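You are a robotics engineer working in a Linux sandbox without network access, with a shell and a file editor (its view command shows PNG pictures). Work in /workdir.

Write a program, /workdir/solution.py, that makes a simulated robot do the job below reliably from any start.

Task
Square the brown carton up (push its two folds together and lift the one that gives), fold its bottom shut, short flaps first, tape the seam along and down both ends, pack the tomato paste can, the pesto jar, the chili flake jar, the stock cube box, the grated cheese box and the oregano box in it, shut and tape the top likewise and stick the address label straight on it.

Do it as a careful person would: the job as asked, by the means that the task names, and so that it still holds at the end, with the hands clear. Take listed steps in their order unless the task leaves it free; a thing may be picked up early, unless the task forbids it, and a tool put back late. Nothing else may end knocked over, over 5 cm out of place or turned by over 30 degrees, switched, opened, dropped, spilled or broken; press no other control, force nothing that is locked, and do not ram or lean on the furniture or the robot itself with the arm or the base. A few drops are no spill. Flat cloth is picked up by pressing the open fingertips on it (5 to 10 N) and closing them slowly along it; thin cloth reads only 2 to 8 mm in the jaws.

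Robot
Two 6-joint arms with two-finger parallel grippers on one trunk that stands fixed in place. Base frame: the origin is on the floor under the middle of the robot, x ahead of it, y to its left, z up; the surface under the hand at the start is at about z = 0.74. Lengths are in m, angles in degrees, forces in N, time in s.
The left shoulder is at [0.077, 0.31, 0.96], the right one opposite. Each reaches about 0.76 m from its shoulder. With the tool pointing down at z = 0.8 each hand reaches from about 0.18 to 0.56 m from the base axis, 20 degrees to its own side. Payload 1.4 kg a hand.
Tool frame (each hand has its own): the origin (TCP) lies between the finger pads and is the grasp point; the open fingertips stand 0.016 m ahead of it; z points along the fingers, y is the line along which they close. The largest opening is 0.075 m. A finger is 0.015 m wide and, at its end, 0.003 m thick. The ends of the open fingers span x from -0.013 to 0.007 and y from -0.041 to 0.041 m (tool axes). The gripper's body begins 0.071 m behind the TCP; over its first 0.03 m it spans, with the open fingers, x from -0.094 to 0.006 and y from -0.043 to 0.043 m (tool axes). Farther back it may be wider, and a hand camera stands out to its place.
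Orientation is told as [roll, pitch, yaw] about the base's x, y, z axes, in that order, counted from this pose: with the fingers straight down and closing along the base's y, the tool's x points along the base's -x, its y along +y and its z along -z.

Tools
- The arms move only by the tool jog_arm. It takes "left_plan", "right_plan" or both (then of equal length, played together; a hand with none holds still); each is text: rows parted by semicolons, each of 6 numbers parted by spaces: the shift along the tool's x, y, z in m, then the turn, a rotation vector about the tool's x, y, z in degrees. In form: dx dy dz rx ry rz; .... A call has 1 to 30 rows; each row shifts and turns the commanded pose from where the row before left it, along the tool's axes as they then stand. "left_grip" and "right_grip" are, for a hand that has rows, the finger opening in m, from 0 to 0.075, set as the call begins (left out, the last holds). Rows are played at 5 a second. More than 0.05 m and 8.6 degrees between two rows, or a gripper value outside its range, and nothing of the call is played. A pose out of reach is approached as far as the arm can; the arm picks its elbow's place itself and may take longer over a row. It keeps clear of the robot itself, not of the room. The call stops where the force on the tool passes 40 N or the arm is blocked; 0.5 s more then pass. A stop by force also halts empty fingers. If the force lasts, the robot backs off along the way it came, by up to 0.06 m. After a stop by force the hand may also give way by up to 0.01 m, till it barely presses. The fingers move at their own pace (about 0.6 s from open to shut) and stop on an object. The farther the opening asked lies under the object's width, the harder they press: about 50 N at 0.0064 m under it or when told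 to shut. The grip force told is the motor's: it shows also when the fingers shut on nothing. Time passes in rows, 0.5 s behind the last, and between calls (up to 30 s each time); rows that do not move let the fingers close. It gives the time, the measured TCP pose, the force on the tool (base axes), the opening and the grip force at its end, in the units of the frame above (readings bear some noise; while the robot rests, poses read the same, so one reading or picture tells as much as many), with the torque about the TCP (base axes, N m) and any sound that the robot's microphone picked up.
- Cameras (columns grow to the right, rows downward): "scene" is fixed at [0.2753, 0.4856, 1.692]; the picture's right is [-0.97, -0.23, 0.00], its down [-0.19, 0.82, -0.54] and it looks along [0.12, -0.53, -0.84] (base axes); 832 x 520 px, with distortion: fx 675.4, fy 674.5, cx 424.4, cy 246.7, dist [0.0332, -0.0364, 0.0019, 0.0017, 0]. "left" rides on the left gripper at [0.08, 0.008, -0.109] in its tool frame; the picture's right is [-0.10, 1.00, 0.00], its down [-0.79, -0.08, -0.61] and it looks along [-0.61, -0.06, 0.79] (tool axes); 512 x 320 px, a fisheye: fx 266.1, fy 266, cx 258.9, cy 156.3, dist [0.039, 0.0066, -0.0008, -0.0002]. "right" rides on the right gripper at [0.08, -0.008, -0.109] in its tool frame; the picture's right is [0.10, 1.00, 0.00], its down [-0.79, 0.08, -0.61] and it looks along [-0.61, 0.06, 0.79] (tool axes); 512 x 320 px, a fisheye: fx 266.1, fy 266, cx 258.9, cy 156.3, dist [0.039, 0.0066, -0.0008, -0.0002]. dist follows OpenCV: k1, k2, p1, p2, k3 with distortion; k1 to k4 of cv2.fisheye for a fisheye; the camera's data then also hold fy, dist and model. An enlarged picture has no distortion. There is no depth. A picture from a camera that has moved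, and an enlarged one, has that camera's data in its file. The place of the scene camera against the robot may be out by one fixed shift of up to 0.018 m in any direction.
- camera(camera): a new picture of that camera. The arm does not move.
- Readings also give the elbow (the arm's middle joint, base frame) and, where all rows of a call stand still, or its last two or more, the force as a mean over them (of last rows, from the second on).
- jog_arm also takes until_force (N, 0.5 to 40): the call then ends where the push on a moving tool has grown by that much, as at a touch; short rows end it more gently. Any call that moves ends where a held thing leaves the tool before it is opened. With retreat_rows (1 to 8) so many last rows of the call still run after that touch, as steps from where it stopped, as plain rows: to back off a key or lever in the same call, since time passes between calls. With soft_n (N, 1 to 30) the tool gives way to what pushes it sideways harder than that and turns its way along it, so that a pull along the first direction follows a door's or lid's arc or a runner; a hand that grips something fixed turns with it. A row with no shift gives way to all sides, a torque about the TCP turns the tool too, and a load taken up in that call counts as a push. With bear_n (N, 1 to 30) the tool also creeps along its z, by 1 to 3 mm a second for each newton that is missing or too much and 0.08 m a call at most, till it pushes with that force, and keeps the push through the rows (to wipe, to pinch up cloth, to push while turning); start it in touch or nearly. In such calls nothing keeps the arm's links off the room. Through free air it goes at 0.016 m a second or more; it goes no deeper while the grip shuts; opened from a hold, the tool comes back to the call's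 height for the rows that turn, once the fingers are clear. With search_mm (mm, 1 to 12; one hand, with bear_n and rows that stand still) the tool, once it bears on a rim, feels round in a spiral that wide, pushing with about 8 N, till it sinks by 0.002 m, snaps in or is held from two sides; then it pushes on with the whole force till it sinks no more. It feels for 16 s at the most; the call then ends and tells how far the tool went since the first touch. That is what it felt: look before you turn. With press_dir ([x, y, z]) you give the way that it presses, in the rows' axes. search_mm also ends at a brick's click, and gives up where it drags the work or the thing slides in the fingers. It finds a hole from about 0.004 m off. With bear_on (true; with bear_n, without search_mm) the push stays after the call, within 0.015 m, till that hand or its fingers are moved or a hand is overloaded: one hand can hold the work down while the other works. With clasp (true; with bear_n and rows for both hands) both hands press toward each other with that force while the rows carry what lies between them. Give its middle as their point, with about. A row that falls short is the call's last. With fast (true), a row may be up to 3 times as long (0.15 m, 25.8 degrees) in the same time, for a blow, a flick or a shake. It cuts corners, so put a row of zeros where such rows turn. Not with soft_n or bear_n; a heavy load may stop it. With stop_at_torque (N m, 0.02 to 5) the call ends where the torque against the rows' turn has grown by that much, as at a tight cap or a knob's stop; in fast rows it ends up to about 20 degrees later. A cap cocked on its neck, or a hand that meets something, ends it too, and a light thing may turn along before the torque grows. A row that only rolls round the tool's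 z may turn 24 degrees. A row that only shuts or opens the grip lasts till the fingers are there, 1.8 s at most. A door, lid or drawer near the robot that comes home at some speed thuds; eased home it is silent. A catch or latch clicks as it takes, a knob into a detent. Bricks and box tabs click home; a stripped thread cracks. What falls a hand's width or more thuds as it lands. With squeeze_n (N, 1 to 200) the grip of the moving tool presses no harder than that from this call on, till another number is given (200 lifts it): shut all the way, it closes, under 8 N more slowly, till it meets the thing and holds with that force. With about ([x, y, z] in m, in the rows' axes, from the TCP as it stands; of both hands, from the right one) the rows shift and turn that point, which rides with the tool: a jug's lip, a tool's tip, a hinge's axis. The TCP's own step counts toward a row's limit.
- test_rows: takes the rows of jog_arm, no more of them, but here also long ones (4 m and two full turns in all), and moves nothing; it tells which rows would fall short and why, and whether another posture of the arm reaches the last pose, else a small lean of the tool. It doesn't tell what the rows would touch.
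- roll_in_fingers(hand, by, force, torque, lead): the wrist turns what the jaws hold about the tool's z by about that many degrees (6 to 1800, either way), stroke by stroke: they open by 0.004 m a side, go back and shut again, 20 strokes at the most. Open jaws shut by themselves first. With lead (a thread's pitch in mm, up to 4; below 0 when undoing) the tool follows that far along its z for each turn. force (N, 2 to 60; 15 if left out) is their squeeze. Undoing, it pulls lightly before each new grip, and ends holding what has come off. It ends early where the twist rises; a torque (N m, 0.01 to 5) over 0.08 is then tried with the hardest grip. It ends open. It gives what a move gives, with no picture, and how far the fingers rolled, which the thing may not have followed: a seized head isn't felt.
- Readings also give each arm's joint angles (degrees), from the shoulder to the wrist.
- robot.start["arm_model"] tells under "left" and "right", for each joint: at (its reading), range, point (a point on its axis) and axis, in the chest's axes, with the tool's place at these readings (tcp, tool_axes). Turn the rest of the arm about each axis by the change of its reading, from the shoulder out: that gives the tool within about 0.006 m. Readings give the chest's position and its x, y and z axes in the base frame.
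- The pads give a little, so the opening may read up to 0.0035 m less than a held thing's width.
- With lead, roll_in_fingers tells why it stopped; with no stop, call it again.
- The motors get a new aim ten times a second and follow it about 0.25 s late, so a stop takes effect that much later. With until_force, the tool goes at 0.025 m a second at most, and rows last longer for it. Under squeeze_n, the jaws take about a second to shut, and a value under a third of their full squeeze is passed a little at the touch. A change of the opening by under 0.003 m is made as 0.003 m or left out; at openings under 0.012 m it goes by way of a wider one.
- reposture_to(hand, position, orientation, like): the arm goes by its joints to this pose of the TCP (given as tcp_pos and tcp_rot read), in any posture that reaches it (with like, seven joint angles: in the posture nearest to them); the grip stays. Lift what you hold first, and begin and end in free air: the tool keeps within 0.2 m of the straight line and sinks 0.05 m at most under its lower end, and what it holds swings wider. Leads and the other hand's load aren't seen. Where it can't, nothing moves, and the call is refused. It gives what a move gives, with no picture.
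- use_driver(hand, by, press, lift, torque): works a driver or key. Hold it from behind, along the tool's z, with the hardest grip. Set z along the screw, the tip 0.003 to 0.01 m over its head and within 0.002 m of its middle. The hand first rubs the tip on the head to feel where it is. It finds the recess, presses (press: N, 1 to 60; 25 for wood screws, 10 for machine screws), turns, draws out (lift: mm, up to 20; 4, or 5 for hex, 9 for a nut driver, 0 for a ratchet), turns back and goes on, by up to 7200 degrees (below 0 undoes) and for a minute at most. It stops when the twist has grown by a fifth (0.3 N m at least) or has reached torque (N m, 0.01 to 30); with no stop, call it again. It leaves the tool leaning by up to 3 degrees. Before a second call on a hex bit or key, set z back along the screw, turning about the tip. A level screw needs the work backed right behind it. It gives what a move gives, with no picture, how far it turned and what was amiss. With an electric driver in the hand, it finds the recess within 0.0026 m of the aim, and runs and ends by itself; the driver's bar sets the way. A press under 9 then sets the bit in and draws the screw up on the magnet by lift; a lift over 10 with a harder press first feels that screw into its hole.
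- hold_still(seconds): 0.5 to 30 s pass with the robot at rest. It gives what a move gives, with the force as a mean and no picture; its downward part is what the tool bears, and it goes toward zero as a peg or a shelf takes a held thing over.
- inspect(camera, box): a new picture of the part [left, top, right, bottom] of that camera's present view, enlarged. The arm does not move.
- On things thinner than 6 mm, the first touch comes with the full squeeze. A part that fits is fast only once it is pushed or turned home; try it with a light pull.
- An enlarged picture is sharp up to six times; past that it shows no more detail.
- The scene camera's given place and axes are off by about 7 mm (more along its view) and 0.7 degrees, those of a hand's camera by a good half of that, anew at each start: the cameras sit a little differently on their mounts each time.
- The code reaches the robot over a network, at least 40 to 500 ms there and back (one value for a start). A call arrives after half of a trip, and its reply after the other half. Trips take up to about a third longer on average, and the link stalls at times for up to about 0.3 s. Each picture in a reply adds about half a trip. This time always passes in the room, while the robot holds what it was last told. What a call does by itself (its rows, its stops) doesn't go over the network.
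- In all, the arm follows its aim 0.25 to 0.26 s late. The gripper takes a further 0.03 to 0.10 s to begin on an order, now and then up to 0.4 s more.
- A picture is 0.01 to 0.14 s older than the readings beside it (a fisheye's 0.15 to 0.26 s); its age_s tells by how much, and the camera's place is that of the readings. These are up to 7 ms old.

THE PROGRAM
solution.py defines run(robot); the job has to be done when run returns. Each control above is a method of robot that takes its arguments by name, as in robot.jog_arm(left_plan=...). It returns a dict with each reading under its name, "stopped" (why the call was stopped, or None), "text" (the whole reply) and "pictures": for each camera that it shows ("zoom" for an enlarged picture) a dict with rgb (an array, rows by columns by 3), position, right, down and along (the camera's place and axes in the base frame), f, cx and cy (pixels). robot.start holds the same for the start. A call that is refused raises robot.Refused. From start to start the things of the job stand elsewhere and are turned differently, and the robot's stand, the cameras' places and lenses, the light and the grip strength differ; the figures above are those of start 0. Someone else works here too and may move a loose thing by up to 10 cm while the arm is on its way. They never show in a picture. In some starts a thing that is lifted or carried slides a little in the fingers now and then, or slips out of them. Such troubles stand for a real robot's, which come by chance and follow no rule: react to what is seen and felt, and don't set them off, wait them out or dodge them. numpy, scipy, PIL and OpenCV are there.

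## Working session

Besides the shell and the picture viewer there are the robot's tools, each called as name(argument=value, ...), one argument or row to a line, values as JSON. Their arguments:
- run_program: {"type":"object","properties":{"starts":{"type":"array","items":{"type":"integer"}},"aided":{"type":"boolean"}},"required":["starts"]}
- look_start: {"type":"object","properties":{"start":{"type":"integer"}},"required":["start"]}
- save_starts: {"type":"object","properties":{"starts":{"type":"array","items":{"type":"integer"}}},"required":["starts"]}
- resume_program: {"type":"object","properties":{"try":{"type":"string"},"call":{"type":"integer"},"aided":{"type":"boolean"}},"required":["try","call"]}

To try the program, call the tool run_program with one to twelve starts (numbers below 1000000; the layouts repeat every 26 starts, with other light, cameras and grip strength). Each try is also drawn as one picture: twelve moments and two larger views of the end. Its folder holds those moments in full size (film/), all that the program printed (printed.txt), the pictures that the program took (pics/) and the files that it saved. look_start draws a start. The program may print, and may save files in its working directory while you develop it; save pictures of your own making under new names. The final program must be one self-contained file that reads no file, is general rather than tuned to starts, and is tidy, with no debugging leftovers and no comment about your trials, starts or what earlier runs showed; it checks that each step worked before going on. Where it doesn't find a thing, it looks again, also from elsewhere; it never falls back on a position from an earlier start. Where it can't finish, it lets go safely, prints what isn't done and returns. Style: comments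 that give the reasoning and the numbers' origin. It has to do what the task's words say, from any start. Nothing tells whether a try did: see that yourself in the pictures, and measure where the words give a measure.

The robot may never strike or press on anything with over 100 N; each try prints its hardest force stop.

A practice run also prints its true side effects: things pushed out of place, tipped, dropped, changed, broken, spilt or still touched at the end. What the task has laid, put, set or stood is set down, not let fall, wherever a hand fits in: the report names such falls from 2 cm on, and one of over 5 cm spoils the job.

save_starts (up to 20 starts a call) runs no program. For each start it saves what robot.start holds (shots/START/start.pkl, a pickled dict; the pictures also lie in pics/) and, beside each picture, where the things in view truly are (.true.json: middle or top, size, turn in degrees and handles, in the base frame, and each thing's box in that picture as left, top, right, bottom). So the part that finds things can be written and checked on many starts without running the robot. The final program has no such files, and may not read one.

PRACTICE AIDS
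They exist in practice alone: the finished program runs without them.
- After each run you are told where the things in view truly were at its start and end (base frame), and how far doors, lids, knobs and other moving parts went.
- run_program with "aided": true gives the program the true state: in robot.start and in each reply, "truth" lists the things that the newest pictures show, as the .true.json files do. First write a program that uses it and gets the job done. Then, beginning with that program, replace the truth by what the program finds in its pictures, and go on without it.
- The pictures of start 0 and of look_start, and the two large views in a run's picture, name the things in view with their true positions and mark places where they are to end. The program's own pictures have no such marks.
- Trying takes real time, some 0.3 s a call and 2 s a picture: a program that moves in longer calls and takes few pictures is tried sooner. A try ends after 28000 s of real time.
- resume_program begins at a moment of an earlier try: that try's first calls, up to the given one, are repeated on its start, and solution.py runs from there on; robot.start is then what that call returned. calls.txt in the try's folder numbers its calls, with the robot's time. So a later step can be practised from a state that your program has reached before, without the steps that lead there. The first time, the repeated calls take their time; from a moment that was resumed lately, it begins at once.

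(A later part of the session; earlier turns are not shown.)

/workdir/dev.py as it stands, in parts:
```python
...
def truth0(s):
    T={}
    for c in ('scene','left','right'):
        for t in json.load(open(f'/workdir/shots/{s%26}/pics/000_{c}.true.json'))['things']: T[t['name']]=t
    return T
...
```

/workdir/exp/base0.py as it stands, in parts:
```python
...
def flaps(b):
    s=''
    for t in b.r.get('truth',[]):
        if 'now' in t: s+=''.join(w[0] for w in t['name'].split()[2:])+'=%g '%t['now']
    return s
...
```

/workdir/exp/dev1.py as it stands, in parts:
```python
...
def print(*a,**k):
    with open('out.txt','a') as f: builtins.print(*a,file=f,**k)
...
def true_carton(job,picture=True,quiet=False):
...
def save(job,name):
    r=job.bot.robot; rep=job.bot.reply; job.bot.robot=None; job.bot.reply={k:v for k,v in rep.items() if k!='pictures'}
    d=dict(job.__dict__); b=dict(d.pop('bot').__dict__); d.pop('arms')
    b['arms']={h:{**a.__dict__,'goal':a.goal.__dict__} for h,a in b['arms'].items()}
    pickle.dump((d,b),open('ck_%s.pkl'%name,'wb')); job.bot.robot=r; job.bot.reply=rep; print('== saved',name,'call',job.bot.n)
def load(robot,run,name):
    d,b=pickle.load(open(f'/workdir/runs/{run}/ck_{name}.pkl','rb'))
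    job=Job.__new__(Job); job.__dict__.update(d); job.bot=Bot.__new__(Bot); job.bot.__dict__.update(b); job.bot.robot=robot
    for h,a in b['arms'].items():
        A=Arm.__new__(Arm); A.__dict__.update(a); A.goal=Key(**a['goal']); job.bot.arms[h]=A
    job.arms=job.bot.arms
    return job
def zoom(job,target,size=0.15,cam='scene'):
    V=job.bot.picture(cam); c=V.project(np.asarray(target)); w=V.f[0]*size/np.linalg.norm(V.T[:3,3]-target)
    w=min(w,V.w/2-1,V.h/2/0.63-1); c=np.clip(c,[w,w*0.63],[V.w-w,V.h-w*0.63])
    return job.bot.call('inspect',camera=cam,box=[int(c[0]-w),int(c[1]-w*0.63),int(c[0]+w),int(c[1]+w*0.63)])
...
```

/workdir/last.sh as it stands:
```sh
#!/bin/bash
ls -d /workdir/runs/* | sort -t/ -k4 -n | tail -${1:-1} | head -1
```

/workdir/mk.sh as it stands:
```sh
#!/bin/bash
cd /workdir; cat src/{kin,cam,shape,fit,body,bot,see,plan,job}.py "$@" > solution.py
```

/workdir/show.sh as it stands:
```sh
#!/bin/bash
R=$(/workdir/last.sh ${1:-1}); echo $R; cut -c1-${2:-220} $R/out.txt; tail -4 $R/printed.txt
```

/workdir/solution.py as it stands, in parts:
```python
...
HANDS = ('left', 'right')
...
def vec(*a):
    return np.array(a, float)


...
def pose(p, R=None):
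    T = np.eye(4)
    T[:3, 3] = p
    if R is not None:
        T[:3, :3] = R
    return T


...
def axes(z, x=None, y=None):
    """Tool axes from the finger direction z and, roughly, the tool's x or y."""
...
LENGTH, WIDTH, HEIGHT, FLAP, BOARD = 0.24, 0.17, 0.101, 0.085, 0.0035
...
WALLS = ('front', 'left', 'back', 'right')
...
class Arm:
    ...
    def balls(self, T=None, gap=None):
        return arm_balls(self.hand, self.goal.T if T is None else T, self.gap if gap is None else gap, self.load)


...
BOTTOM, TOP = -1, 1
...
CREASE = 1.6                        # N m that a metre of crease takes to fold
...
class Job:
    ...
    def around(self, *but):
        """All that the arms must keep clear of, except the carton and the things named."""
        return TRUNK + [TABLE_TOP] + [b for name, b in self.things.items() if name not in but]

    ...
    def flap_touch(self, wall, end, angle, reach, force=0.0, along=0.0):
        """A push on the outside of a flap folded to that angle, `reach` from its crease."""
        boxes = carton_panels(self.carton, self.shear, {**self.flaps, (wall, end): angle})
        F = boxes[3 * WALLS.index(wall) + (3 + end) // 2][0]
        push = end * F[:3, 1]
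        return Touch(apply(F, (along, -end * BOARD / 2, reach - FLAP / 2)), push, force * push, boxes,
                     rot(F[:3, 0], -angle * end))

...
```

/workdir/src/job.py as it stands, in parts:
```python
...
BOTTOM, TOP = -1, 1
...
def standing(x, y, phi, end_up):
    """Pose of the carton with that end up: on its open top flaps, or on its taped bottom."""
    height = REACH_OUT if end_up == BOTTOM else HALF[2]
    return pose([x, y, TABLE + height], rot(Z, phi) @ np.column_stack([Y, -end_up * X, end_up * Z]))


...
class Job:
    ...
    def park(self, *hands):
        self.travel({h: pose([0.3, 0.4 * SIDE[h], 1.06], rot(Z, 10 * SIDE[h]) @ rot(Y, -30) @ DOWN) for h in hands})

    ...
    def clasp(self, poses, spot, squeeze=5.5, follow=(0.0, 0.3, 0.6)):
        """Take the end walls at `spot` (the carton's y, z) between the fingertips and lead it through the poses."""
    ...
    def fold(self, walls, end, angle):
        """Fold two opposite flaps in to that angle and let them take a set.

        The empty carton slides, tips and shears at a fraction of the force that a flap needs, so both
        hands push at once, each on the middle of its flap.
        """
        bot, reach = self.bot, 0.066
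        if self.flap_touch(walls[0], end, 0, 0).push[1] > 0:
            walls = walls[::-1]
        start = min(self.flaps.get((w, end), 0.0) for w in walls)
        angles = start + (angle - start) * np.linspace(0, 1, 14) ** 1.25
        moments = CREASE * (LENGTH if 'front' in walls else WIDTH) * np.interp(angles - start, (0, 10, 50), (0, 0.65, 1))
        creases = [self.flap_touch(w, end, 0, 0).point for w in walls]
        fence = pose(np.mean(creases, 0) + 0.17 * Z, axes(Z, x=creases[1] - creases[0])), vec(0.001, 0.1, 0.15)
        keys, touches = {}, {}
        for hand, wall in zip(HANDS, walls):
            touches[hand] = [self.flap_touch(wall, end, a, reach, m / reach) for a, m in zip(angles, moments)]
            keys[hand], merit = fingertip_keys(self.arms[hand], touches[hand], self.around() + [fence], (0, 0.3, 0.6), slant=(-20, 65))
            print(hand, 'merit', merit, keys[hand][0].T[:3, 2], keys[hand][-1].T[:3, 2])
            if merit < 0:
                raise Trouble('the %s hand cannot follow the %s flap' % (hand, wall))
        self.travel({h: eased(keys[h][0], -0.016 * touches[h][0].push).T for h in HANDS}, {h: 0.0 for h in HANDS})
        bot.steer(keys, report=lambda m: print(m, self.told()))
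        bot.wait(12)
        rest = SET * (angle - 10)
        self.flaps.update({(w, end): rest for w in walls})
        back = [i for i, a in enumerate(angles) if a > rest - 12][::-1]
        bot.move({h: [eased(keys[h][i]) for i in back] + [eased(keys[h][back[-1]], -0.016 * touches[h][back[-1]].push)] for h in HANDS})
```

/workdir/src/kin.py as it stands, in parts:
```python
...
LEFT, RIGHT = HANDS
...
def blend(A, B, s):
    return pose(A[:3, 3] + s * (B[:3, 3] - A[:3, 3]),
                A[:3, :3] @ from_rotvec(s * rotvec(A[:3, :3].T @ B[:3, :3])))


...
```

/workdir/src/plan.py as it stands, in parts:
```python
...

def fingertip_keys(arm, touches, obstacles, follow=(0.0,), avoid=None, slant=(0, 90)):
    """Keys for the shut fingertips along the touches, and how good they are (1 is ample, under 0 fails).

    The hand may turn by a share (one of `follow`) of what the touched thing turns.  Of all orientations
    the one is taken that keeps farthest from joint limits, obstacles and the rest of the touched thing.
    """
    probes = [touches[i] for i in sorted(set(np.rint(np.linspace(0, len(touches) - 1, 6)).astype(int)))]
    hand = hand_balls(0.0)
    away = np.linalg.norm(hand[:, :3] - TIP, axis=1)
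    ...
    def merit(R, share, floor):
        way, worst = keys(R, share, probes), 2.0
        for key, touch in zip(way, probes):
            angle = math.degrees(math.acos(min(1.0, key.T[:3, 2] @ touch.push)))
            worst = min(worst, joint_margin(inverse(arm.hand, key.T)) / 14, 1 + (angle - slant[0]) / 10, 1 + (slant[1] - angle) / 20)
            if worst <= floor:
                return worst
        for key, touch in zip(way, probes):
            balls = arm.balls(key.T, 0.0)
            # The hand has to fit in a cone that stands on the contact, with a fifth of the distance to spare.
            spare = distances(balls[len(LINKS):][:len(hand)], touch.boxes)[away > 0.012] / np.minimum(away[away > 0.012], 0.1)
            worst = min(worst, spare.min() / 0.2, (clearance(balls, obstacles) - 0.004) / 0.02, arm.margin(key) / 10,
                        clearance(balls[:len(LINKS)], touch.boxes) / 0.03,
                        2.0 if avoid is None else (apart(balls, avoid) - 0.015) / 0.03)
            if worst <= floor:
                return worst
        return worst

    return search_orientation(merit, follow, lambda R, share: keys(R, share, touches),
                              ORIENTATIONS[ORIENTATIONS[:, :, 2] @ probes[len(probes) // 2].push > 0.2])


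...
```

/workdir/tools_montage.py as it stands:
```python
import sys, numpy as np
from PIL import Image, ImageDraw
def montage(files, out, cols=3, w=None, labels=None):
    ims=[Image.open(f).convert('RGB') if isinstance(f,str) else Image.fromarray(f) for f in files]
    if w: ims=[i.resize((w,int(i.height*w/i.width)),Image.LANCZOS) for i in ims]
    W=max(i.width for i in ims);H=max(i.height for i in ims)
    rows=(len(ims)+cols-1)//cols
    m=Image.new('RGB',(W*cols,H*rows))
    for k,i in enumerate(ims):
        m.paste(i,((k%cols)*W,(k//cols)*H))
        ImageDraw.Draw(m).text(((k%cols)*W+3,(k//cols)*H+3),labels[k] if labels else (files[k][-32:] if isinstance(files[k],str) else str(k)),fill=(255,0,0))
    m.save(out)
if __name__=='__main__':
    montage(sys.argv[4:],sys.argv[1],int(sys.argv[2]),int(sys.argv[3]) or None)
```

```bash
cd /workdir; ./show.sh | grep -v '^$'
```

```text
/workdir/runs/065_start7
left merit 2.0 [-0.079 -0.574 -0.815] [-0.079 -0.574 -0.815] [ 0.007 -0.003  0.016]
right merit 2.0 [ 0.55   0.627 -0.552] [ 0.247  0.609 -0.753] [ 0.007 -0.003  0.016]
felt {'left': np.float64(-0.0032156606315355035), 'right': np.float64(-0.0030844594567967887)}
214 C 434,-103,893 rot 1,10,2 | on 119,-54,0 d 3,0,0 | on -120,-68,-3 d -2,1,-2
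215 C 444,-104,903 rot 0,22,0 | on 119,-54,-1 d 3,0,1 | on -120,-67,-1 d -1,1,-2
216 C 435,-105,892 rot -1,57,0 | on 119,-55,-1 d 1,0,2 | on -120,-66,2 d -1,1,1
217 C 426,-104,882 rot 2,79,0 | on 119,-56,-1 d 2,0,2 | on -120,-74,-1 d -2,1,-2
218 C 423,-104,854 rot 1,83,0 | on 119,-57,-1 d 2,0,3 | on -120,-74,0 d -1,1,0
219 C 449,-106,834 rot 0,90,-2 | on 119,-56,-1 d 3,-1,1 | on -120,-66,-1 d -2,1,0
220 C 461,-108,828 rot -2,90,-5 | on 118,-55,-2 d 2,0,4 | on -120,-52,-7 d -1,2,2
true carton 460,-108,828 phi -1.7 moved 0,2,0 [-0.   0.3 -1.7] res 0.0007 223 t413 C461,-109,915 y-92 t180 fbf=90.2 ftf=0.8 rbf=89.9 | l d=1,-1,2 | r d=1,1,-1  sh88
== saved t2 call 223
left merit 1.4597524131223842 [ 0.523 -0.666 -0.532] [ 0.523 -0.666 -0.532] [ 0.007 -0.003  0.016]
right merit 1.7202330828424457 [ 0.69   0.633 -0.351] [ 0.453  0.64  -0.62 ] [0.007 0.003 0.016]
felt {'left': np.float64(-0.0037230413844993753), 'right': np.float64(-0.0037636547868184146)}
229 C 452,-106,840 rot 2,14,-2 | on 115,3,34 d 3,-1,3 | on -122,5,29 d -3,1,-4
230 C 438,-105,843 rot 2,33,-1 | on 115,3,34 d 2,0,2 | on -123,4,30 d -2,2,-3
231 C 382,-105,836 rot 4,127,1 | on 116,5,35 d 2,0,2 | on -123,3,32 d -2,1,-4
232 C 378,-106,838 rot 4,114,1 | on 116,5,36 d 3,-1,4 | on -123,2,32 d -2,0,-4
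233 C 380,-106,819 rot 3,109,1 | on 116,5,36 d 1,0,5 | on -122,3,32 d -3,1,-1
234 C 408,-107,803 rot 2,97,1 | on 116,5,35 d -1,-1,4 | on -123,2,31 d -2,0,-1
235 C 423,-107,793 rot 2,90,1 | on 116,5,34 d 0,-1,3 | on -123,2,31 d -1,0,-1
true carton 423,-107,793 phi -1.0 moved 3,3,0 [ 0.   0.1 -1. ] res 0.0006 238 t437 C510,-108,792 y-91 t90 btf=0.8 ftf=0.7 rbf=89.9 | l d=1,-1,1 | r d=2,1,-3  sh88
== saved t3 call 238
```

```bash
cd /workdir
cat > exp/f6.py <<'E'
def run(robot):
    job=load(robot,'065_start7','t3'); bot=job.bot; job.chunk=4
    job.flaps['left',-1]=job.flaps['right',-1]=job.flaps['front',-1]=job.flaps['back',-1]=90
    job.fold(('left','right'),TOP,112)
    job.park(LEFT,RIGHT); true_carton(job); zoom(job,job.carton[:3,3]+0.05*Z,0.2); save(job,'short')
    job.fold(('front','back'),TOP,90)
    job.park(LEFT,RIGHT); true_carton(job); zoom(job,job.carton[:3,3]+0.05*Z,0.2)
E
./mk.sh exp/dev1.py exp/g0.py exp/f6.py; python3 dry.py 7; grep -v '^\[' tmp/dry/out.txt
```

```text
left merit 1.1234039834338143 [ 0.388 -0.874 -0.292] [ 0.378 -0.566 -0.732]
right merit 1.189456143615999 [ 0.293  0.902 -0.317] [ 0.298  0.578 -0.76 ]
== saved short call 258
left merit 1.0427614049257266 [ 0.622 -0.44  -0.648] [ 0.622 -0.44  -0.648]
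right merit -0.6642746148380646 [-0.099  0.928 -0.359] [ 0.075  0.925 -0.372]Traceback (most recent call last):
  File "/workdir/dry.py", line 43, in <module>
    t=time.time(); G['run'](robot); builtins.print('dry ok, robot time %.0f, cpu %.0f'%(robot.t,time.time()-t))
                   ~~~~~~~~^^^^^^^
  File "/workdir/solution.py", line 1406, in run
    job.fold(('front','back'),TOP,90)
    ~~~~~~~~^^^^^^^^^^^^^^^^^^^^^^^^^
  File "/workdir/solution.py", line 1214, in fold
    raise Trouble('the %s hand cannot follow the %s flap' % (hand, wall))
Trouble: the right hand cannot follow the front flap
```

```bash
cd /workdir; cat > exp/f6.py <<'E'
def run(robot):
    job=load(robot,'065_start7','t3'); bot=job.bot; job.chunk=4
    job.flaps['left',-1]=job.flaps['right',-1]=job.flaps['front',-1]=job.flaps['back',-1]=90
    T=job.carton
    job.clasp([blend(T,standing(0.42,-0.11,20,TOP),s) for s in np.linspace(0,1,5)],(0,0.02),8)
    job.park(LEFT,RIGHT); true_carton(job)
    job.fold(('left','right'),TOP,112)
    job.park(LEFT,RIGHT); true_carton(job); zoom(job,job.carton[:3,3]+0.05*Z,0.2); save(job,'short')
    job.fold(('front','back'),TOP,90)
    job.park(LEFT,RIGHT); true_carton(job); zoom(job,job.carton[:3,3]+0.05*Z,0.2)
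E
./mk.sh exp/dev1.py exp/g0.py exp/f6.py; python3 dry.py 7; grep -v '^\[' tmp/dry/out.txt
```

```text
left merit 1.2382386310133784 [ 0.342 -0.621 -0.705] [ 0.409 -0.58  -0.705] [ 0.007 -0.003  0.016]
right merit 1.8724353403420744 [ 0.701  0.621 -0.351] [ 0.55   0.759 -0.348] [0.007 0.003 0.016]
felt {'left': np.float64(0.0), 'right': np.float64(0.0)}
t8
left merit 1.0989389029209422 [ 0.639 -0.716 -0.282] [ 0.522 -0.431 -0.735]
right merit 0.43336611343338244 [ 0.117  0.755 -0.645] [ 0.117  0.755 -0.645]
== saved short call 265
left merit -0.037568454183194655 [-0.175 -0.906 -0.385] [ 0.036 -0.829 -0.558]Traceback (most recent call last):
  File "/workdir/dry.py", line 43, in <module>
    t=time.time(); G['run'](robot); builtins.print('dry ok, robot time %.0f, cpu %.0f'%(robot.t,time.time()-t))
                   ~~~~~~~~^^^^^^^
  File "/workdir/solution.py", line 1409, in run
    job.fold(('front','back'),TOP,90)
    ~~~~~~~~^^^^^^^^^^^^^^^^^^^^^^^^^
  File "/workdir/solution.py", line 1214, in fold
    raise Trouble('the %s hand cannot follow the %s flap' % (hand, wall))
Trouble: the left hand cannot follow the front flap
```

```bash
cd /workdir; python3 - <<'E'
s=open('src/plan.py').read()
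s=s.replace("avoid=None, slant=(0, 90)):","avoid=None, slant=(0, 90), near=0.012):").replace("away > 0.012","away > near")
s=s.replace("probes[len(probes) // 2].push > 0.2]","probes[len(probes) // 2].push > 0.1]")
open('src/plan.py','w').write(s)
E
./mk.sh exp/dev1.py exp/g0.py exp/f6.py
cat > tmp/t.py <<'E'
import os,sys; os.chdir('/workdir/tmp/dry')
exec(open('/workdir/solution.py').read())
import builtins; print=builtins.print
from multiprocessing import Pool
job=load(None,'065_start7','t3')
def one(a):
    end,x,phi,walls,angle=a
    job.carton=standing(x,-0.11,phi,end); job.shear=90; job.flaps={(w,BOTTOM):90 for w in WALLS} if end==TOP else {}
    if 'front' in walls: job.flaps['left',end]=job.flaps['right',end]=88
    reach=0.066; out='%s '%(a,)
    for ws in (walls,walls[::-1]) if 'front' in walls else (walls,):
        angles=angle*np.linspace(0,1,14)**1.25
        moments = CREASE * (LENGTH if 'front' in walls else WIDTH) * np.interp(angles, (0, 10, 50), (0, 0.65, 1))
        creases = [job.flap_touch(w, end, 0, 0).point for w in ws]
        fence = pose(np.mean(creases, 0) + 0.17 * Z, axes(Z, x=creases[1] - creases[0])), vec(0.001, 0.1, 0.15)
        K={}
        for hand,wall in zip(HANDS,ws):
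            t=[job.flap_touch(wall,end,a,reach,m/reach) for a,m in zip(angles,moments)]
            K[hand],m=fingertip_keys(job.arms[hand],t,job.around(),(0,0.3,0.6),slant=(-20,105),near=0.03,avoid=None if hand==LEFT else np.vstack([job.arms[LEFT].balls(k.T,0) for k in K[LEFT][::4]+K[LEFT][-1:]]))
            out+=' %s%s %.2f %s'%(hand[0],'far' if t[0].push[0]<-0.5 else '',m,K[hand][0].T[:3,2].round(1))
        out+=' |'
    return out
cases=[(e,x,phi,('front','back'),90) for e in (BOTTOM,TOP) for x in (0.42,0.47) for phi in (0,12)]
print(os.cpu_count())
with Pool(4) as p:
    for o in p.imap(one,cases): print(o)
E
time python3 tmp/t.py
```

```text
2
(-1, 0.42, 0, ('front', 'back'), 90)  l 2.00 [ 0.9 -0.5 -0.1] rfar 0.10 [ 0.   0.9 -0.5] | lfar 0.59 [ 0.4 -0.6 -0.7] r -0.16 [ 0.9  0.5 -0. ] |
(-1, 0.42, 12, ('front', 'back'), 90)  l 2.00 [ 0.6 -0.5 -0.6] rfar 0.21 [ 0.   0.7 -0.7] | lfar 0.53 [ 0.5 -0.5 -0.7] r 0.08 [ 0.6  0.8 -0.1] |
(-1, 0.47, 0, ('front', 'back'), 90)  l 2.00 [ 0.9 -0.5 -0.1] rfar -0.47 [ 0.3  0.6 -0.8] | lfar 0.43 [ 0.4 -0.7 -0.6] r -0.24 [ 0.1  1.  -0.2] |
(-1, 0.47, 12, ('front', 'back'), 90)  l 2.00 [ 0.9 -0.4 -0.2] rfar -0.55 [ 0.2  0.3 -0.9] | lfar 0.48 [ 0.6 -0.5 -0.6] r -0.38 [0.8 0.6 0.1] |
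(1, 0.42, 0, ('front', 'back'), 90)  lfar 0.79 [ 0.3 -0.5 -0.8] r -0.26 [ 0.7  0.6 -0.3] | l 2.00 [ 0.6 -0.4 -0.7] rfar 0.36 [-0.1  0.7 -0.7] |
(1, 0.42, 12, ('front', 'back'), 90)  lfar 0.78 [ 0.4 -0.4 -0.8] r 0.07 [ 0.3  0.9 -0.4] | l 2.00 [ 0.6 -0.5 -0.6] rfar 0.50 [-0.   0.7 -0.8] |
(1, 0.47, 0, ('front', 'back'), 90)  lfar 0.58 [ 0.4 -0.6 -0.7] r -0.12 [ 0.5  0.9 -0.2] | l 2.00 [ 1.  -0.1 -0.2] rfar -0.06 [ 0.1  0.8 -0.6] |
(1, 0.47, 12, ('front', 'back'), 90)  lfar 0.62 [ 0.5 -0.5 -0.7] r 0.01 [ 0.9  0.2 -0.3] | l 2.00 [ 0.9 -0.1 -0.3] rfar -0.32 [ 0.   0.8 -0.5] |
real	0m38.644s
user	1m15.821s
sys	0m0.084s
```

```bash
cd /workdir; sed -i 's/(0, 0.3, 0.6), slant=(-20, 65))/(0, 0.3, 0.6), slant=(-20, 90), near=0.025)/' src/job.py; sed -i 's/standing(0.42,-0.11,20,TOP)/standing(0.42,-0.11,28,TOP)/' exp/f6.py; ./mk.sh exp/dev1.py exp/g0.py exp/f6.py; python3 dry.py 7; grep -v '^\[' tmp/dry/out.txt
```

```text
dry ok, robot time 53, cpu 11
left merit 1.247041260154931 [ 0.276 -0.631 -0.725] [ 0.455 -0.519 -0.724] [ 0.007 -0.003  0.016]
right merit 1.7769390228629598 [ 0.687  0.626 -0.37 ] [ 0.469  0.803 -0.367] [0.007 0.003 0.016]
felt {'left': np.float64(0.0), 'right': np.float64(0.0)}
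t8
left merit 1.4793649931276387 [ 0.495 -0.856 -0.146] [ 0.371 -0.644 -0.669]
right merit 1.1382192468814722 [ 0.059  0.675 -0.736] [ 0.059  0.675 -0.736]
== saved short call 265
left merit 0.5246412638129642 [-0.002 -0.776 -0.631] [-0.002 -0.776 -0.631]
right merit 1.0619135068878411 [ 0.793 -0.043 -0.608] [ 0.793 -0.043 -0.608]
```

resume_program(
  try="runs/065_start7",
  call=238,
  aided=true,
)

```text
start 7: the program crashed; ended at 518 s after 44 calls; force stops 1, the hardest at 44 N; side effects: parcel back top is still touched; parcel front top is still touched; picture: runs/066_start7/film.png
truly, at the start (base frame, m): brown carton middle [0.451, -0.115, 0.742], turned -85.0 degrees; tomato paste can middle [0.545, 0.136, 0.78], turned 83.0 degrees; brown carton inside top [0.407, -0.119, 0.828], turned -85.0 degrees; pesto jar middle [0.447, 0.14, 0.782], turned 88.0 degrees; chili flake jar middle [0.349, 0.143, 0.784], turned 93.0 degrees; stock cube box middle [0.548, 0.236, 0.764], turned 87.0 degrees; grated cheese box middle [0.45, 0.24, 0.778], turned 92.0 degrees; oregano box middle [0.352, 0.243, 0.774], turned 86.0 degrees; address label middle [0.608, -0.493, 0.815], turned -89.0 degrees; brown carton front bottom flap middle [0.357, -0.123, 0.742], turned to 0.0 degrees (shut 90.0, open 0.0); brown carton left bottom flap middle [0.358, -0.088, 0.749], turned to 0.0 degrees (shut 90.0, open 0.0); brown carton back bottom flap middle [0.373, -0.293, 0.752], turned to 0.0 degrees (shut 90.0, open 0.0); brown carton left wall middle [0.448, -0.08, 0.749], turned to 2.0 degrees (shut 90.0, open 0.0); brown carton back wall middle [0.467, -0.284, 0.752], turned to 178.0 degrees (shut 90.0, open 0.0); brown carton left top flap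 middle [0.537, -0.072, 0.749], turned to 0.0 degrees (shut 90.0, open 0.0); brown carton front top flap middle [0.544, -0.106, 0.742], turned to 0.0 degrees (shut 90.0, open 0.0)
truly, at the end (base frame, m): brown carton middle [0.499, -0.089, 0.792], turned -69.0 degrees; tomato paste can middle [0.545, 0.137, 0.78], turned 83.0 degrees; pesto jar middle [0.446, 0.142, 0.782], turned 88.0 degrees; chili flake jar middle [0.349, 0.143, 0.784], turned 93.0 degrees; stock cube box middle [0.548, 0.236, 0.764], turned 87.0 degrees; grated cheese box middle [0.45, 0.24, 0.778], turned 92.0 degrees; oregano box middle [0.352, 0.243, 0.774], turned 86.0 degrees; address label middle [0.608, -0.493, 0.815], turned -89.0 degrees; brown carton front top flap middle [0.494, -0.09, 0.886], turned to 6.4 degrees (shut 90.0, open 0.0); brown carton back wall middle [0.337, -0.151, 0.792], turned to 90.2 degrees (shut 90.0, open 0.0); brown carton back top flap middle [0.339, -0.15, 0.886], turned to 3.4 degrees (shut 90.0, open 0.0); brown carton back bottom flap middle [0.377, -0.136, 0.742], turned to 90.0 degrees (shut 90.0, open 0.0); brown carton left top flap middle [0.389, -0.044, 0.854], turned to 69.5 degrees (shut 90.0, open 0.0); brown carton right top flap middle [0.447, -0.196, 0.855], turned to 67.9 degrees (shut 90.0, open 0.0); brown carton left bottom flap middle [0.39, -0.047, 0.745], turned to 89.8 degrees (shut 90.0, open 0.0); brown carton left wall middle [0.374, -0.006, 0.792], turned to 89.8 degrees (shut 90.0, open 0.0)
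truly, parts that move: brown carton front bottom flap turns from 90 (shut) to 0 (open) degrees: 0 at the start, 0 to 90.2 on the way, 90 at the end; brown carton left bottom flap turns from 90 (shut) to 0 (open) degrees: 0 at the start, 0 to 90.1 on the way, 89.8 at the end; brown carton back bottom flap turns from 90 (shut) to 0 (open) degrees: 0 at the start, 0 to 90 on the way, 90 at the end; brown carton left wall turns from 90 (shut) to 0 (open) degrees: 2 at the start, 2 to 89.9 on the way, 89.8 at the end; brown carton back wall turns from 90 (shut) to 0 (open) degrees: 178 at the start, 90.1 to 178 on the way, 90.2 at the end; brown carton left top flap turns from 90 (shut) to 0 (open) degrees: 0 at the start, 0 to 115.7 on the way, 69.5 at the end; brown carton front top flap turns from 90 (shut) to 0 (open) degrees: 0 at the start, 0 to 6.9 on the way, 6.4 at the end; brown carton right wall turns from 90 (shut) to 0 (open) degrees: 87.7 at the start, 87.7 to 87.7 on the way, 87.7 at the end
Traceback (most recent call last):
  File "solution.py", line 1409, in run
    job.fold(('front','back'),TOP,90)
    ~~~~~~~~^^^^^^^^^^^^^^^^^^^^^^^^^
  File "solution.py", line 1216, in fold
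    bot.steer(keys, report=lambda m: print(m, self.told()))
    ~~~~~~~~~^^^^^^^^^^^^^^^^^^^^^^^^^^^^^^^^^^^^^^^^^^^^^^
  File "solution.py", line 660, in steer
    self.move({h: [Key(shifted(k.T, trims[h]), k.force, k.at)] for h, k in zip(paths, keys)})
    ~~~~~~~~~^^^^^^^^^^^^^^^^^^^^^^^^^^^^^^^^^^^^^^^^^^^^^^^^^^^^^^^^^^^^^^^^^^^^^^^^^^^^^^^^
  File "solution.py", line 651, in move
    raise Trouble(stopped)
<run_path>.Trouble: stopped in row 1 (left hand): the force on the tool passed its limit at 44 N (the readings are from after the stop); the commanded pose is now the measured one
```

```bash
cd /workdir; ./show.sh | cut -c1-170; python3 tools_montage.py tmp/m.png 2 600 $(ls $(./last.sh)/pics/*zoom.png | tail -2)
```

```text
/workdir/runs/066_start7
left merit 1.247041260154931 [ 0.276 -0.631 -0.725] [ 0.455 -0.519 -0.724] [ 0.007 -0.003  0.016]
right merit 1.7769390228629598 [ 0.687  0.626 -0.37 ] [ 0.469  0.803 -0.367] [0.007 0.003 0.016]
felt {'left': np.float64(-0.004016813090040751), 'right': np.float64(-0.0034639256256290586)}
244 t450 C492,-78,793 y-67 t90 fbf=90.2 lbf=89.9 rbf=89.9 | l d=1,1,-1 | r d=1,-1,-1  sh88
true carton 410,-111,793 phi 23.1 moved -10,-1,1 [-0.1  0.3 -4.9] res 0.0006 247 t454 C490,-77,792 y-67 t90 btf=0.8 rbf=89.9 | l d=1,1,0 | r d=1,1,-2  sh88
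left merit 1.4833744896849481 [ 0.543 -0.824 -0.16 ] [ 0.432 -0.598 -0.675]
right merit 1.107808426418047 [ 0.016  0.72  -0.694] [ 0.016  0.72  -0.694]
['0,0,2', '1,-2,-3'] 249 t463 C489,-75,793 y-67 t90 btf=0.8 ftf=0.7 lbf=89.9 ltf=0.6 rbf=89.9 rtf=1.8 | l d=0,0,2 | r d=1,-2,-3  sh88
['1,0,2', '1,0,0'] 250 t464 C489,-75,793 y-67 t90 btf=0.8 ftf=0.7 lbf=89.9 ltf=4.9 rbf=89.9 rtf=6.5 | l d=1,0,4 | r d=2,-2,-2  sh88
['0,-1,2', '-1,1,-1'] 251 t465 C489,-75,793 y-67 t90 btf=0.8 ftf=0.7 lbf=89.9 ltf=10.3 rbf=89.9 rtf=12.8 | l d=1,-1,6 | r d=1,-1,-3  sh88
['0,1,3', '1,0,0'] 252 t466 C489,-75,792 y-67 t90 btf=0.8 ftf=0.7 lbf=89.9 ltf=16.2 rbf=89.9 rtf=17.4 | l d=1,0,8 | r d=2,-1,-3  sh88
['1,-2,2', '0,-1,0'] 253 t467 C489,-75,793 y-67 t90 btf=0.8 ftf=0.7 lbf=89.9 ltf=25.2 rbf=89.9 rtf=24.4 | l d=2,-2,10 | r d=1,-2,-3  sh88
['1,-2,3', '0,0,0'] 254 t468 C489,-75,792 y-67 t90 btf=0.8 ftf=0.7 lbf=89.9 ltf=33.4 rbf=89.9 rtf=32.2 | l d=3,-3,12 | r d=1,-1,-3  sh88
['1,-2,2', '0,0,1'] 255 t469 C489,-75,793 y-67 t90 btf=0.8 ftf=0.7 lbf=89.9 ltf=42.7 rbf=89.9 rtf=39.2 | l d=4,-5,14 | r d=1,-2,-2  sh88
['0,-1,1', '-1,1,0'] 256 t470 C489,-75,793 y-67 t90 btf=0.8 ftf=0.7 lbf=89.9 ltf=51.3 rbf=89.9 rtf=49.5 | l d=4,-6,14 | r d=1,0,-3  sh88
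['0,-1,-2', '0,1,1'] 257 t470 C489,-75,793 y-67 t90 btf=0.7 ftf=0.6 lbf=89.9 ltf=62.6 rbf=89.9 rtf=57.9 | l d=4,-6,12 | r d=0,0,-2  sh88
['-1,1,-1', '0,1,1'] 258 t471 C489,-75,793 y-67 t90 lbf=89.9 ltf=72.4 rbf=89.9 rtf=68.8 | l d=3,-6,11 | r d=0,1,-1  sh88
['-3,5,-10', '-1,0,0'] 259 t472 C489,-75,793 y-67 t90 lbf=89.9 ltf=89.3 rbf=89.9 rtf=78.7 | l d=0,0,2 | r d=-1,1,-1  sh88
['-3,4,-5', '0,0,2'] 260 t474 C489,-75,792 y-67 t90 lbf=89.8 ltf=96.2 rbf=89.8 rtf=88.5 | l d=-2,2,-1 | r d=-1,1,1  sh88
['-1,2,-2', '1,-3,-2'] 261 t474 C489,-75,792 y-67 t90 lbf=89.8 ltf=104.6 rbf=89.8 rtf=103.3 | l d=-2,4,-2 | r d=0,-1,-1  sh88
['-2,2,-1', '1,-1,-1'] 262 t475 C489,-75,792 y-67 t90 fbf=90.1 lbf=89.8 ltf=114.6 rbf=89.8 rtf=112.6 | l d=-4,5,-3 | r d=1,-2,-2  sh88
true carton 409,-109,792 phi 23.1 moved -1,2,-1 [ 0.1 -0.2 -0. ] res 0.0008 266 t497 C489,-75,792 y-67 t90 rbf=89.8 rtf=67.9 | l d=1,2,0 | r d=1,0,-2  sh88
== saved short call 268
left merit 0.43366450703269827 [-0.049 -0.769 -0.637] [-0.049 -0.769 -0.637]
right merit 1.0547824137246573 [ 0.432  0.635 -0.641] [ 0.432  0.635 -0.641]
['0,0,0', '0,0,-4'] 270 t507 C489,-75,792 y-67 t90 bbf=90 fbf=90.1 ltf=69.5 rtf=67.9 | l d=0,0,0 | r d=0,0,-4  sh88
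['1,1,0', '-1,0,-2'] 271 t508 C489,-75,792 y-66 t90 bbf=90 btf=0.6 fbf=90.1 ftf=0.6 ltf=69.4 rtf=67.8 | l d=1,1,0 | r d=-1,-1,-5  sh88
['7,2,1', '-3,-2,-2'] 272 t508 C491,-73,792 y-66 t90 bbf=90 btf=1.5 fbf=90.1 ftf=1.6 ltf=69.4 rtf=67.9 | l d=8,3,1 | r d=-4,-2,-7  sh88
['10,0,1', '-5,-2,-4'] 273 t509 C493,-76,792 y-66 t90 bbf=90 btf=5.3 fbf=90.1 ftf=5.7 ltf=69.6 rtf=68 | l d=17,2,1 | r d=-9,-4,-11  sh90
['18,2,3', '-9,-1,-8'] 274 t510 C496,-75,792 y-66 t90 bbf=90 btf=6.1 fbf=90.1 ftf=6.6 ltf=69.7 rtf=68.1 | l d=33,5,4 | r d=-17,-4,-18  sh90
['24,3,7', '-17,-4,-11'] 275 t512 C496,-75,792 y-66 t90 bbf=90 btf=6.2 fbf=90 ftf=6.6 ltf=69.7 rtf=68.2 | l d=49,7,10 | r d=-32,-8,-28  sh90
['31,4,8', '-25,-7,-19'] 276 t512 C496,-75,792 y-66 t90 bbf=90 btf=6.2 fbf=90 ftf=6.7 ltf=69.7 rtf=68.2 | l d=56,7,12 | r d=-44,-12,-35  sh90
['37,4,13', '-33,-10,-25'] 277 t513 C496,-75,792 y-66 t90 bbf=90 btf=6.2 fbf=90 ftf=6.8 ltf=69.8 rtf=68.3 | l d=61,7,18 | r d=-52,-15,-41  sh90
['42,6,18', '-41,-12,-30'] 278 t514 C496,-75,792 y-66 t90 bbf=90 btf=6.2 ftf=6.8 lbf=89.8 ltf=69.8 rtf=68.4 | l d=66,9,25 | r d=-60,-18,-45  sh90
['51,3,24', '-48,-15,-35'] 279 t515 C497,-78,792 y-67 t90 bbf=90 btf=6.1 ftf=6.8 lbf=89.8 ltf=69.9 rtf=68.5 | l d=74,7,33 | r d=-67,-20,-49  sh90
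['58,0,29', '-54,-18,-40'] 280 t516 C497,-84,792 y-68 t90 bbf=90 btf=2.4 ftf=6.8 lbf=89.8 ltf=70 rtf=68.5 | l d=81,2,39 | r d=-74,-24,-55  sh90
['64,-4,37', '-57,-20,-41'] 281 t517 C499,-88,792 y-69 t90 bbf=90 btf=4.7 ftf=6.9 lbf=89.8 ltf=70 rtf=68.7 | l d=87,-3,48 | r d=-77,-27,-55  sh90
    ~~~~~~~~~^^^^^^^^^^^^^^^^^^^^^^^^^^^^^^^^^^^^^^^^^^^^^^^^^^^^^^^^^^^^^^^^^^^^^^^^^^^^^^^^
  File "solution.py", line 651, in move
    raise Trouble(stopped)
<run_path>.Trouble: stopped in row 1 (left hand): the force on the tool passed its limit at 44 N (the readings are from after the stop); the commanded pose is now the mea
```

View /workdir/tmp/m.png

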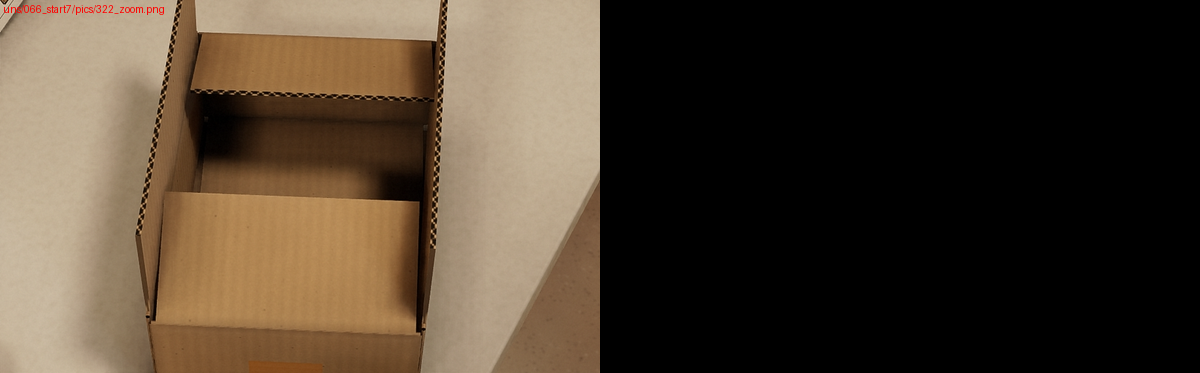

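```bash
cd /workdir
cat > tmp/t.py <<'E'
exec(open('/workdir/dev.py').read())
N=['tomato paste can','pesto jar','chili flake jar','stock cube box','grated cheese box','oregano box']
for s in range(25):
    T=truth0(s); o='%2d '%s
    for n in N:
        if n in T: c=T[n]['centre']; o+='%s %3d,%3d r%3d %4d|'%(n[:2],c[0]*1000,c[1]*1000,1000*np.hypot(c[0]-.06,c[1]-.3),T[n]['yaw'])
        else: o+=' '*20+'|'
    if 'address label' in T: c=T['address label']['centre']; o+=' L %d,%d %d'%(c[0]*1000,c[1]*1000,T['address label']['yaw'])
    if 'brown carton' in T: c=T['brown carton']['centre']; o+=' C %d,%d %d'%(c[0]*1000,c[1]*1000,T['brown carton']['yaw']+90)
    print(o)
E
python3 tmp/t.py
```

```text
 0 to 365,223 r314 -102|pe 462,211 r411  -97|ch 560,200 r509  -92|st 353,123 r342  -98|gr 451,112 r433  -93|or 548,100 r527  -99| L 520,-493 -86 C 395,-124 -4
 1 to 405,257 r347  -90|pe 503,265 r444  -85|ch 600,273 r540  -80|st 413,157 r380  -86|gr 511,165 r470  -81|or 609,173 r563  -87| L 623,-432 -55 C 462,-70 7
 2 to 680,115 r647   79|pe 583,125 r551   84|ch 485,134 r456   89|st 690,215 r635   83|gr 592,224 r537   88|or 495,234 r439   82| L 614,-492 -85 C 483,-138 -13
 3 to 445,433 r407  -94|pe 543,434 r501  -89|ch 641,436 r596  -84|st 447,333 r388  -90|gr 545,334 r486  -85|or 643,336 r584  -91| L 620,-287 -73 C 511,81 -9
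 4 to 588,262 r529   90|pe 490,254 r432   95|ch 392,246 r336  100|st 580,362 r523   94|gr 482,354 r425   99|or 384,346 r327   93| L 604,-345 -90
 5 to 358,211 r311  -83|pe 454,231 r399  -78|ch 550,251 r492  -73|st 378,113 r368  -79|gr 474,133 r446  -74|or 570,153 r530  -80| L 511,-506 -97 C 400,-92 28
 6 to 504,274 r444   80|pe 406,282 r346   85|ch 308,290 r248   90|st 511,374 r457   84|gr 414,381 r363   89|or 316,389 r271   83| L 564,-337 -95 C 431,81 4
 7 to 545,136 r511   83|pe 447,140 r418   88|ch 349,143 r328   93|st 548,236 r492   87|gr 450,240 r394   92|or 352,243 r297   86| L 608,-493 -89 C 451,-115 5
 8 to 621,135 r584   86|pe 523,133 r492   91|ch 425,131 r402   96|st 618,235 r561   90|gr 520,233 r464   95|or 422,231 r368   89| L 568,-470 -89 C 490,-107 -8
 9 to 365,324 r305  -99|pe 463,316 r403  -94|ch 560,309 r500  -89|st 357,224 r306  -95|gr 455,217 r403  -90|or 553,209 r501  -96| L 573,-378 -72 C 481,-6 19
10 to 540,290 r480   87|pe 442,287 r382   92|ch 344,285 r284   97|st 537,390 r485   91|gr 439,387 r388   96|or 341,385 r293   90| L 543,-352 -60 C 419,63 25
11 to 416,256 r358  -90|pe 513,265 r454  -85|ch 611,273 r551  -80|st 425,156 r392  -86|gr 522,165 r481  -81|or 620,174 r574  -87| L 625,-458 -74 C 457,-85 -6
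12 to 362,371 r310  -94|pe 460,373 r406  -89|ch 558,374 r503  -84|st 364,271 r305  -90|gr 462,273 r402  -85|or 560,274 r500  -91| L 554,-370 -80 C 463,30 25
13 to 548,120 r520   84|pe 450,122 r428   89|ch 352,124 r340   94|st 550,220 r496   88|gr 452,222 r399   93|or 354,224 r303   87| L 524,-476 -115 C 420,-121 35
14 to 560,158 r519   78|pe 463,170 r423   83|ch 365,183 r326   88|st 573,257 r514   82|gr 475,270 r416   87|or 378,282 r318   81| L 529,-476 -64 C 362,-38 2
15 to 389,353 r333  -92|pe 487,359 r431  -87|ch 585,365 r529  -82|st 395,254 r338  -88|gr 493,259 r434  -83|or 591,265 r532  -89| L 617,-352 -86 C 496,46 9
16 to 380,294 r320  -92|pe 477,299 r417  -87|ch 575,304 r515  -82|st 385,194 r341  -88|gr 483,199 r434  -83|or 580,204 r528  -89| L 635,-377 -104 C 509,-37 -11
17 to 459,319 r399  -99|pe 557,311 r497  -94|ch 654,304 r594  -89|st 451,219 r399  -95|gr 549,212 r496  -90|or 647,204 r594  -96| L 630,-381 -81 C 493,9 8
18 to 367,360 r312  -95|pe 465,360 r409  -90|ch 563,360 r506  -85|st 367,260 r309  -91|gr 465,260 r406  -86|or 563,260 r504  -92| L 596,-344 -62 C 463,39 11
19 to 459,366 r404  -96|pe 557,363 r500  -91|ch 655,361 r598  -86|st 456,266 r397  -92|gr 554,264 r495  -87|or 652,261 r593  -93| L 634,-327 -74 C 496,62 1
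20 to 361,218 r311  -93|pe 459,221 r406  -88|ch 557,224 r502  -83|st 364,118 r354  -89|gr 462,121 r440  -84|or 560,124 r530  -90| L 604,-494 -112 C 438,-92 26
21 to 347,319 r287  -94|pe 445,320 r385  -89|ch 543,321 r483  -84|st 348,219 r299  -90|gr 446,220 r394  -85|or 544,221 r490  -91| L 542,-370 -93 C 427,19 4
22 to 450,368 r395  -95|pe 548,369 r492  -90|ch 646,370 r590  -85|st 451,268 r392  -91|gr 549,269 r489  -86|or 647,270 r587  -92| L 624,-358 -74
23 to 462,297 r402   91|pe 364,286 r304   96|ch 267,276 r208  101|st 451,396 r402   95|gr 354,386 r306  100|or 256,375 r209   94| L 500,-342 -70
24 to 317,310 r257  -95|pe 415,310 r355  -90|ch 513,310 r453  -85|st 317,210 r272  -91|gr 415,210 r366  -86|or 513,210 r461  -92| L 504,-395 -90 C 390,10 0
```

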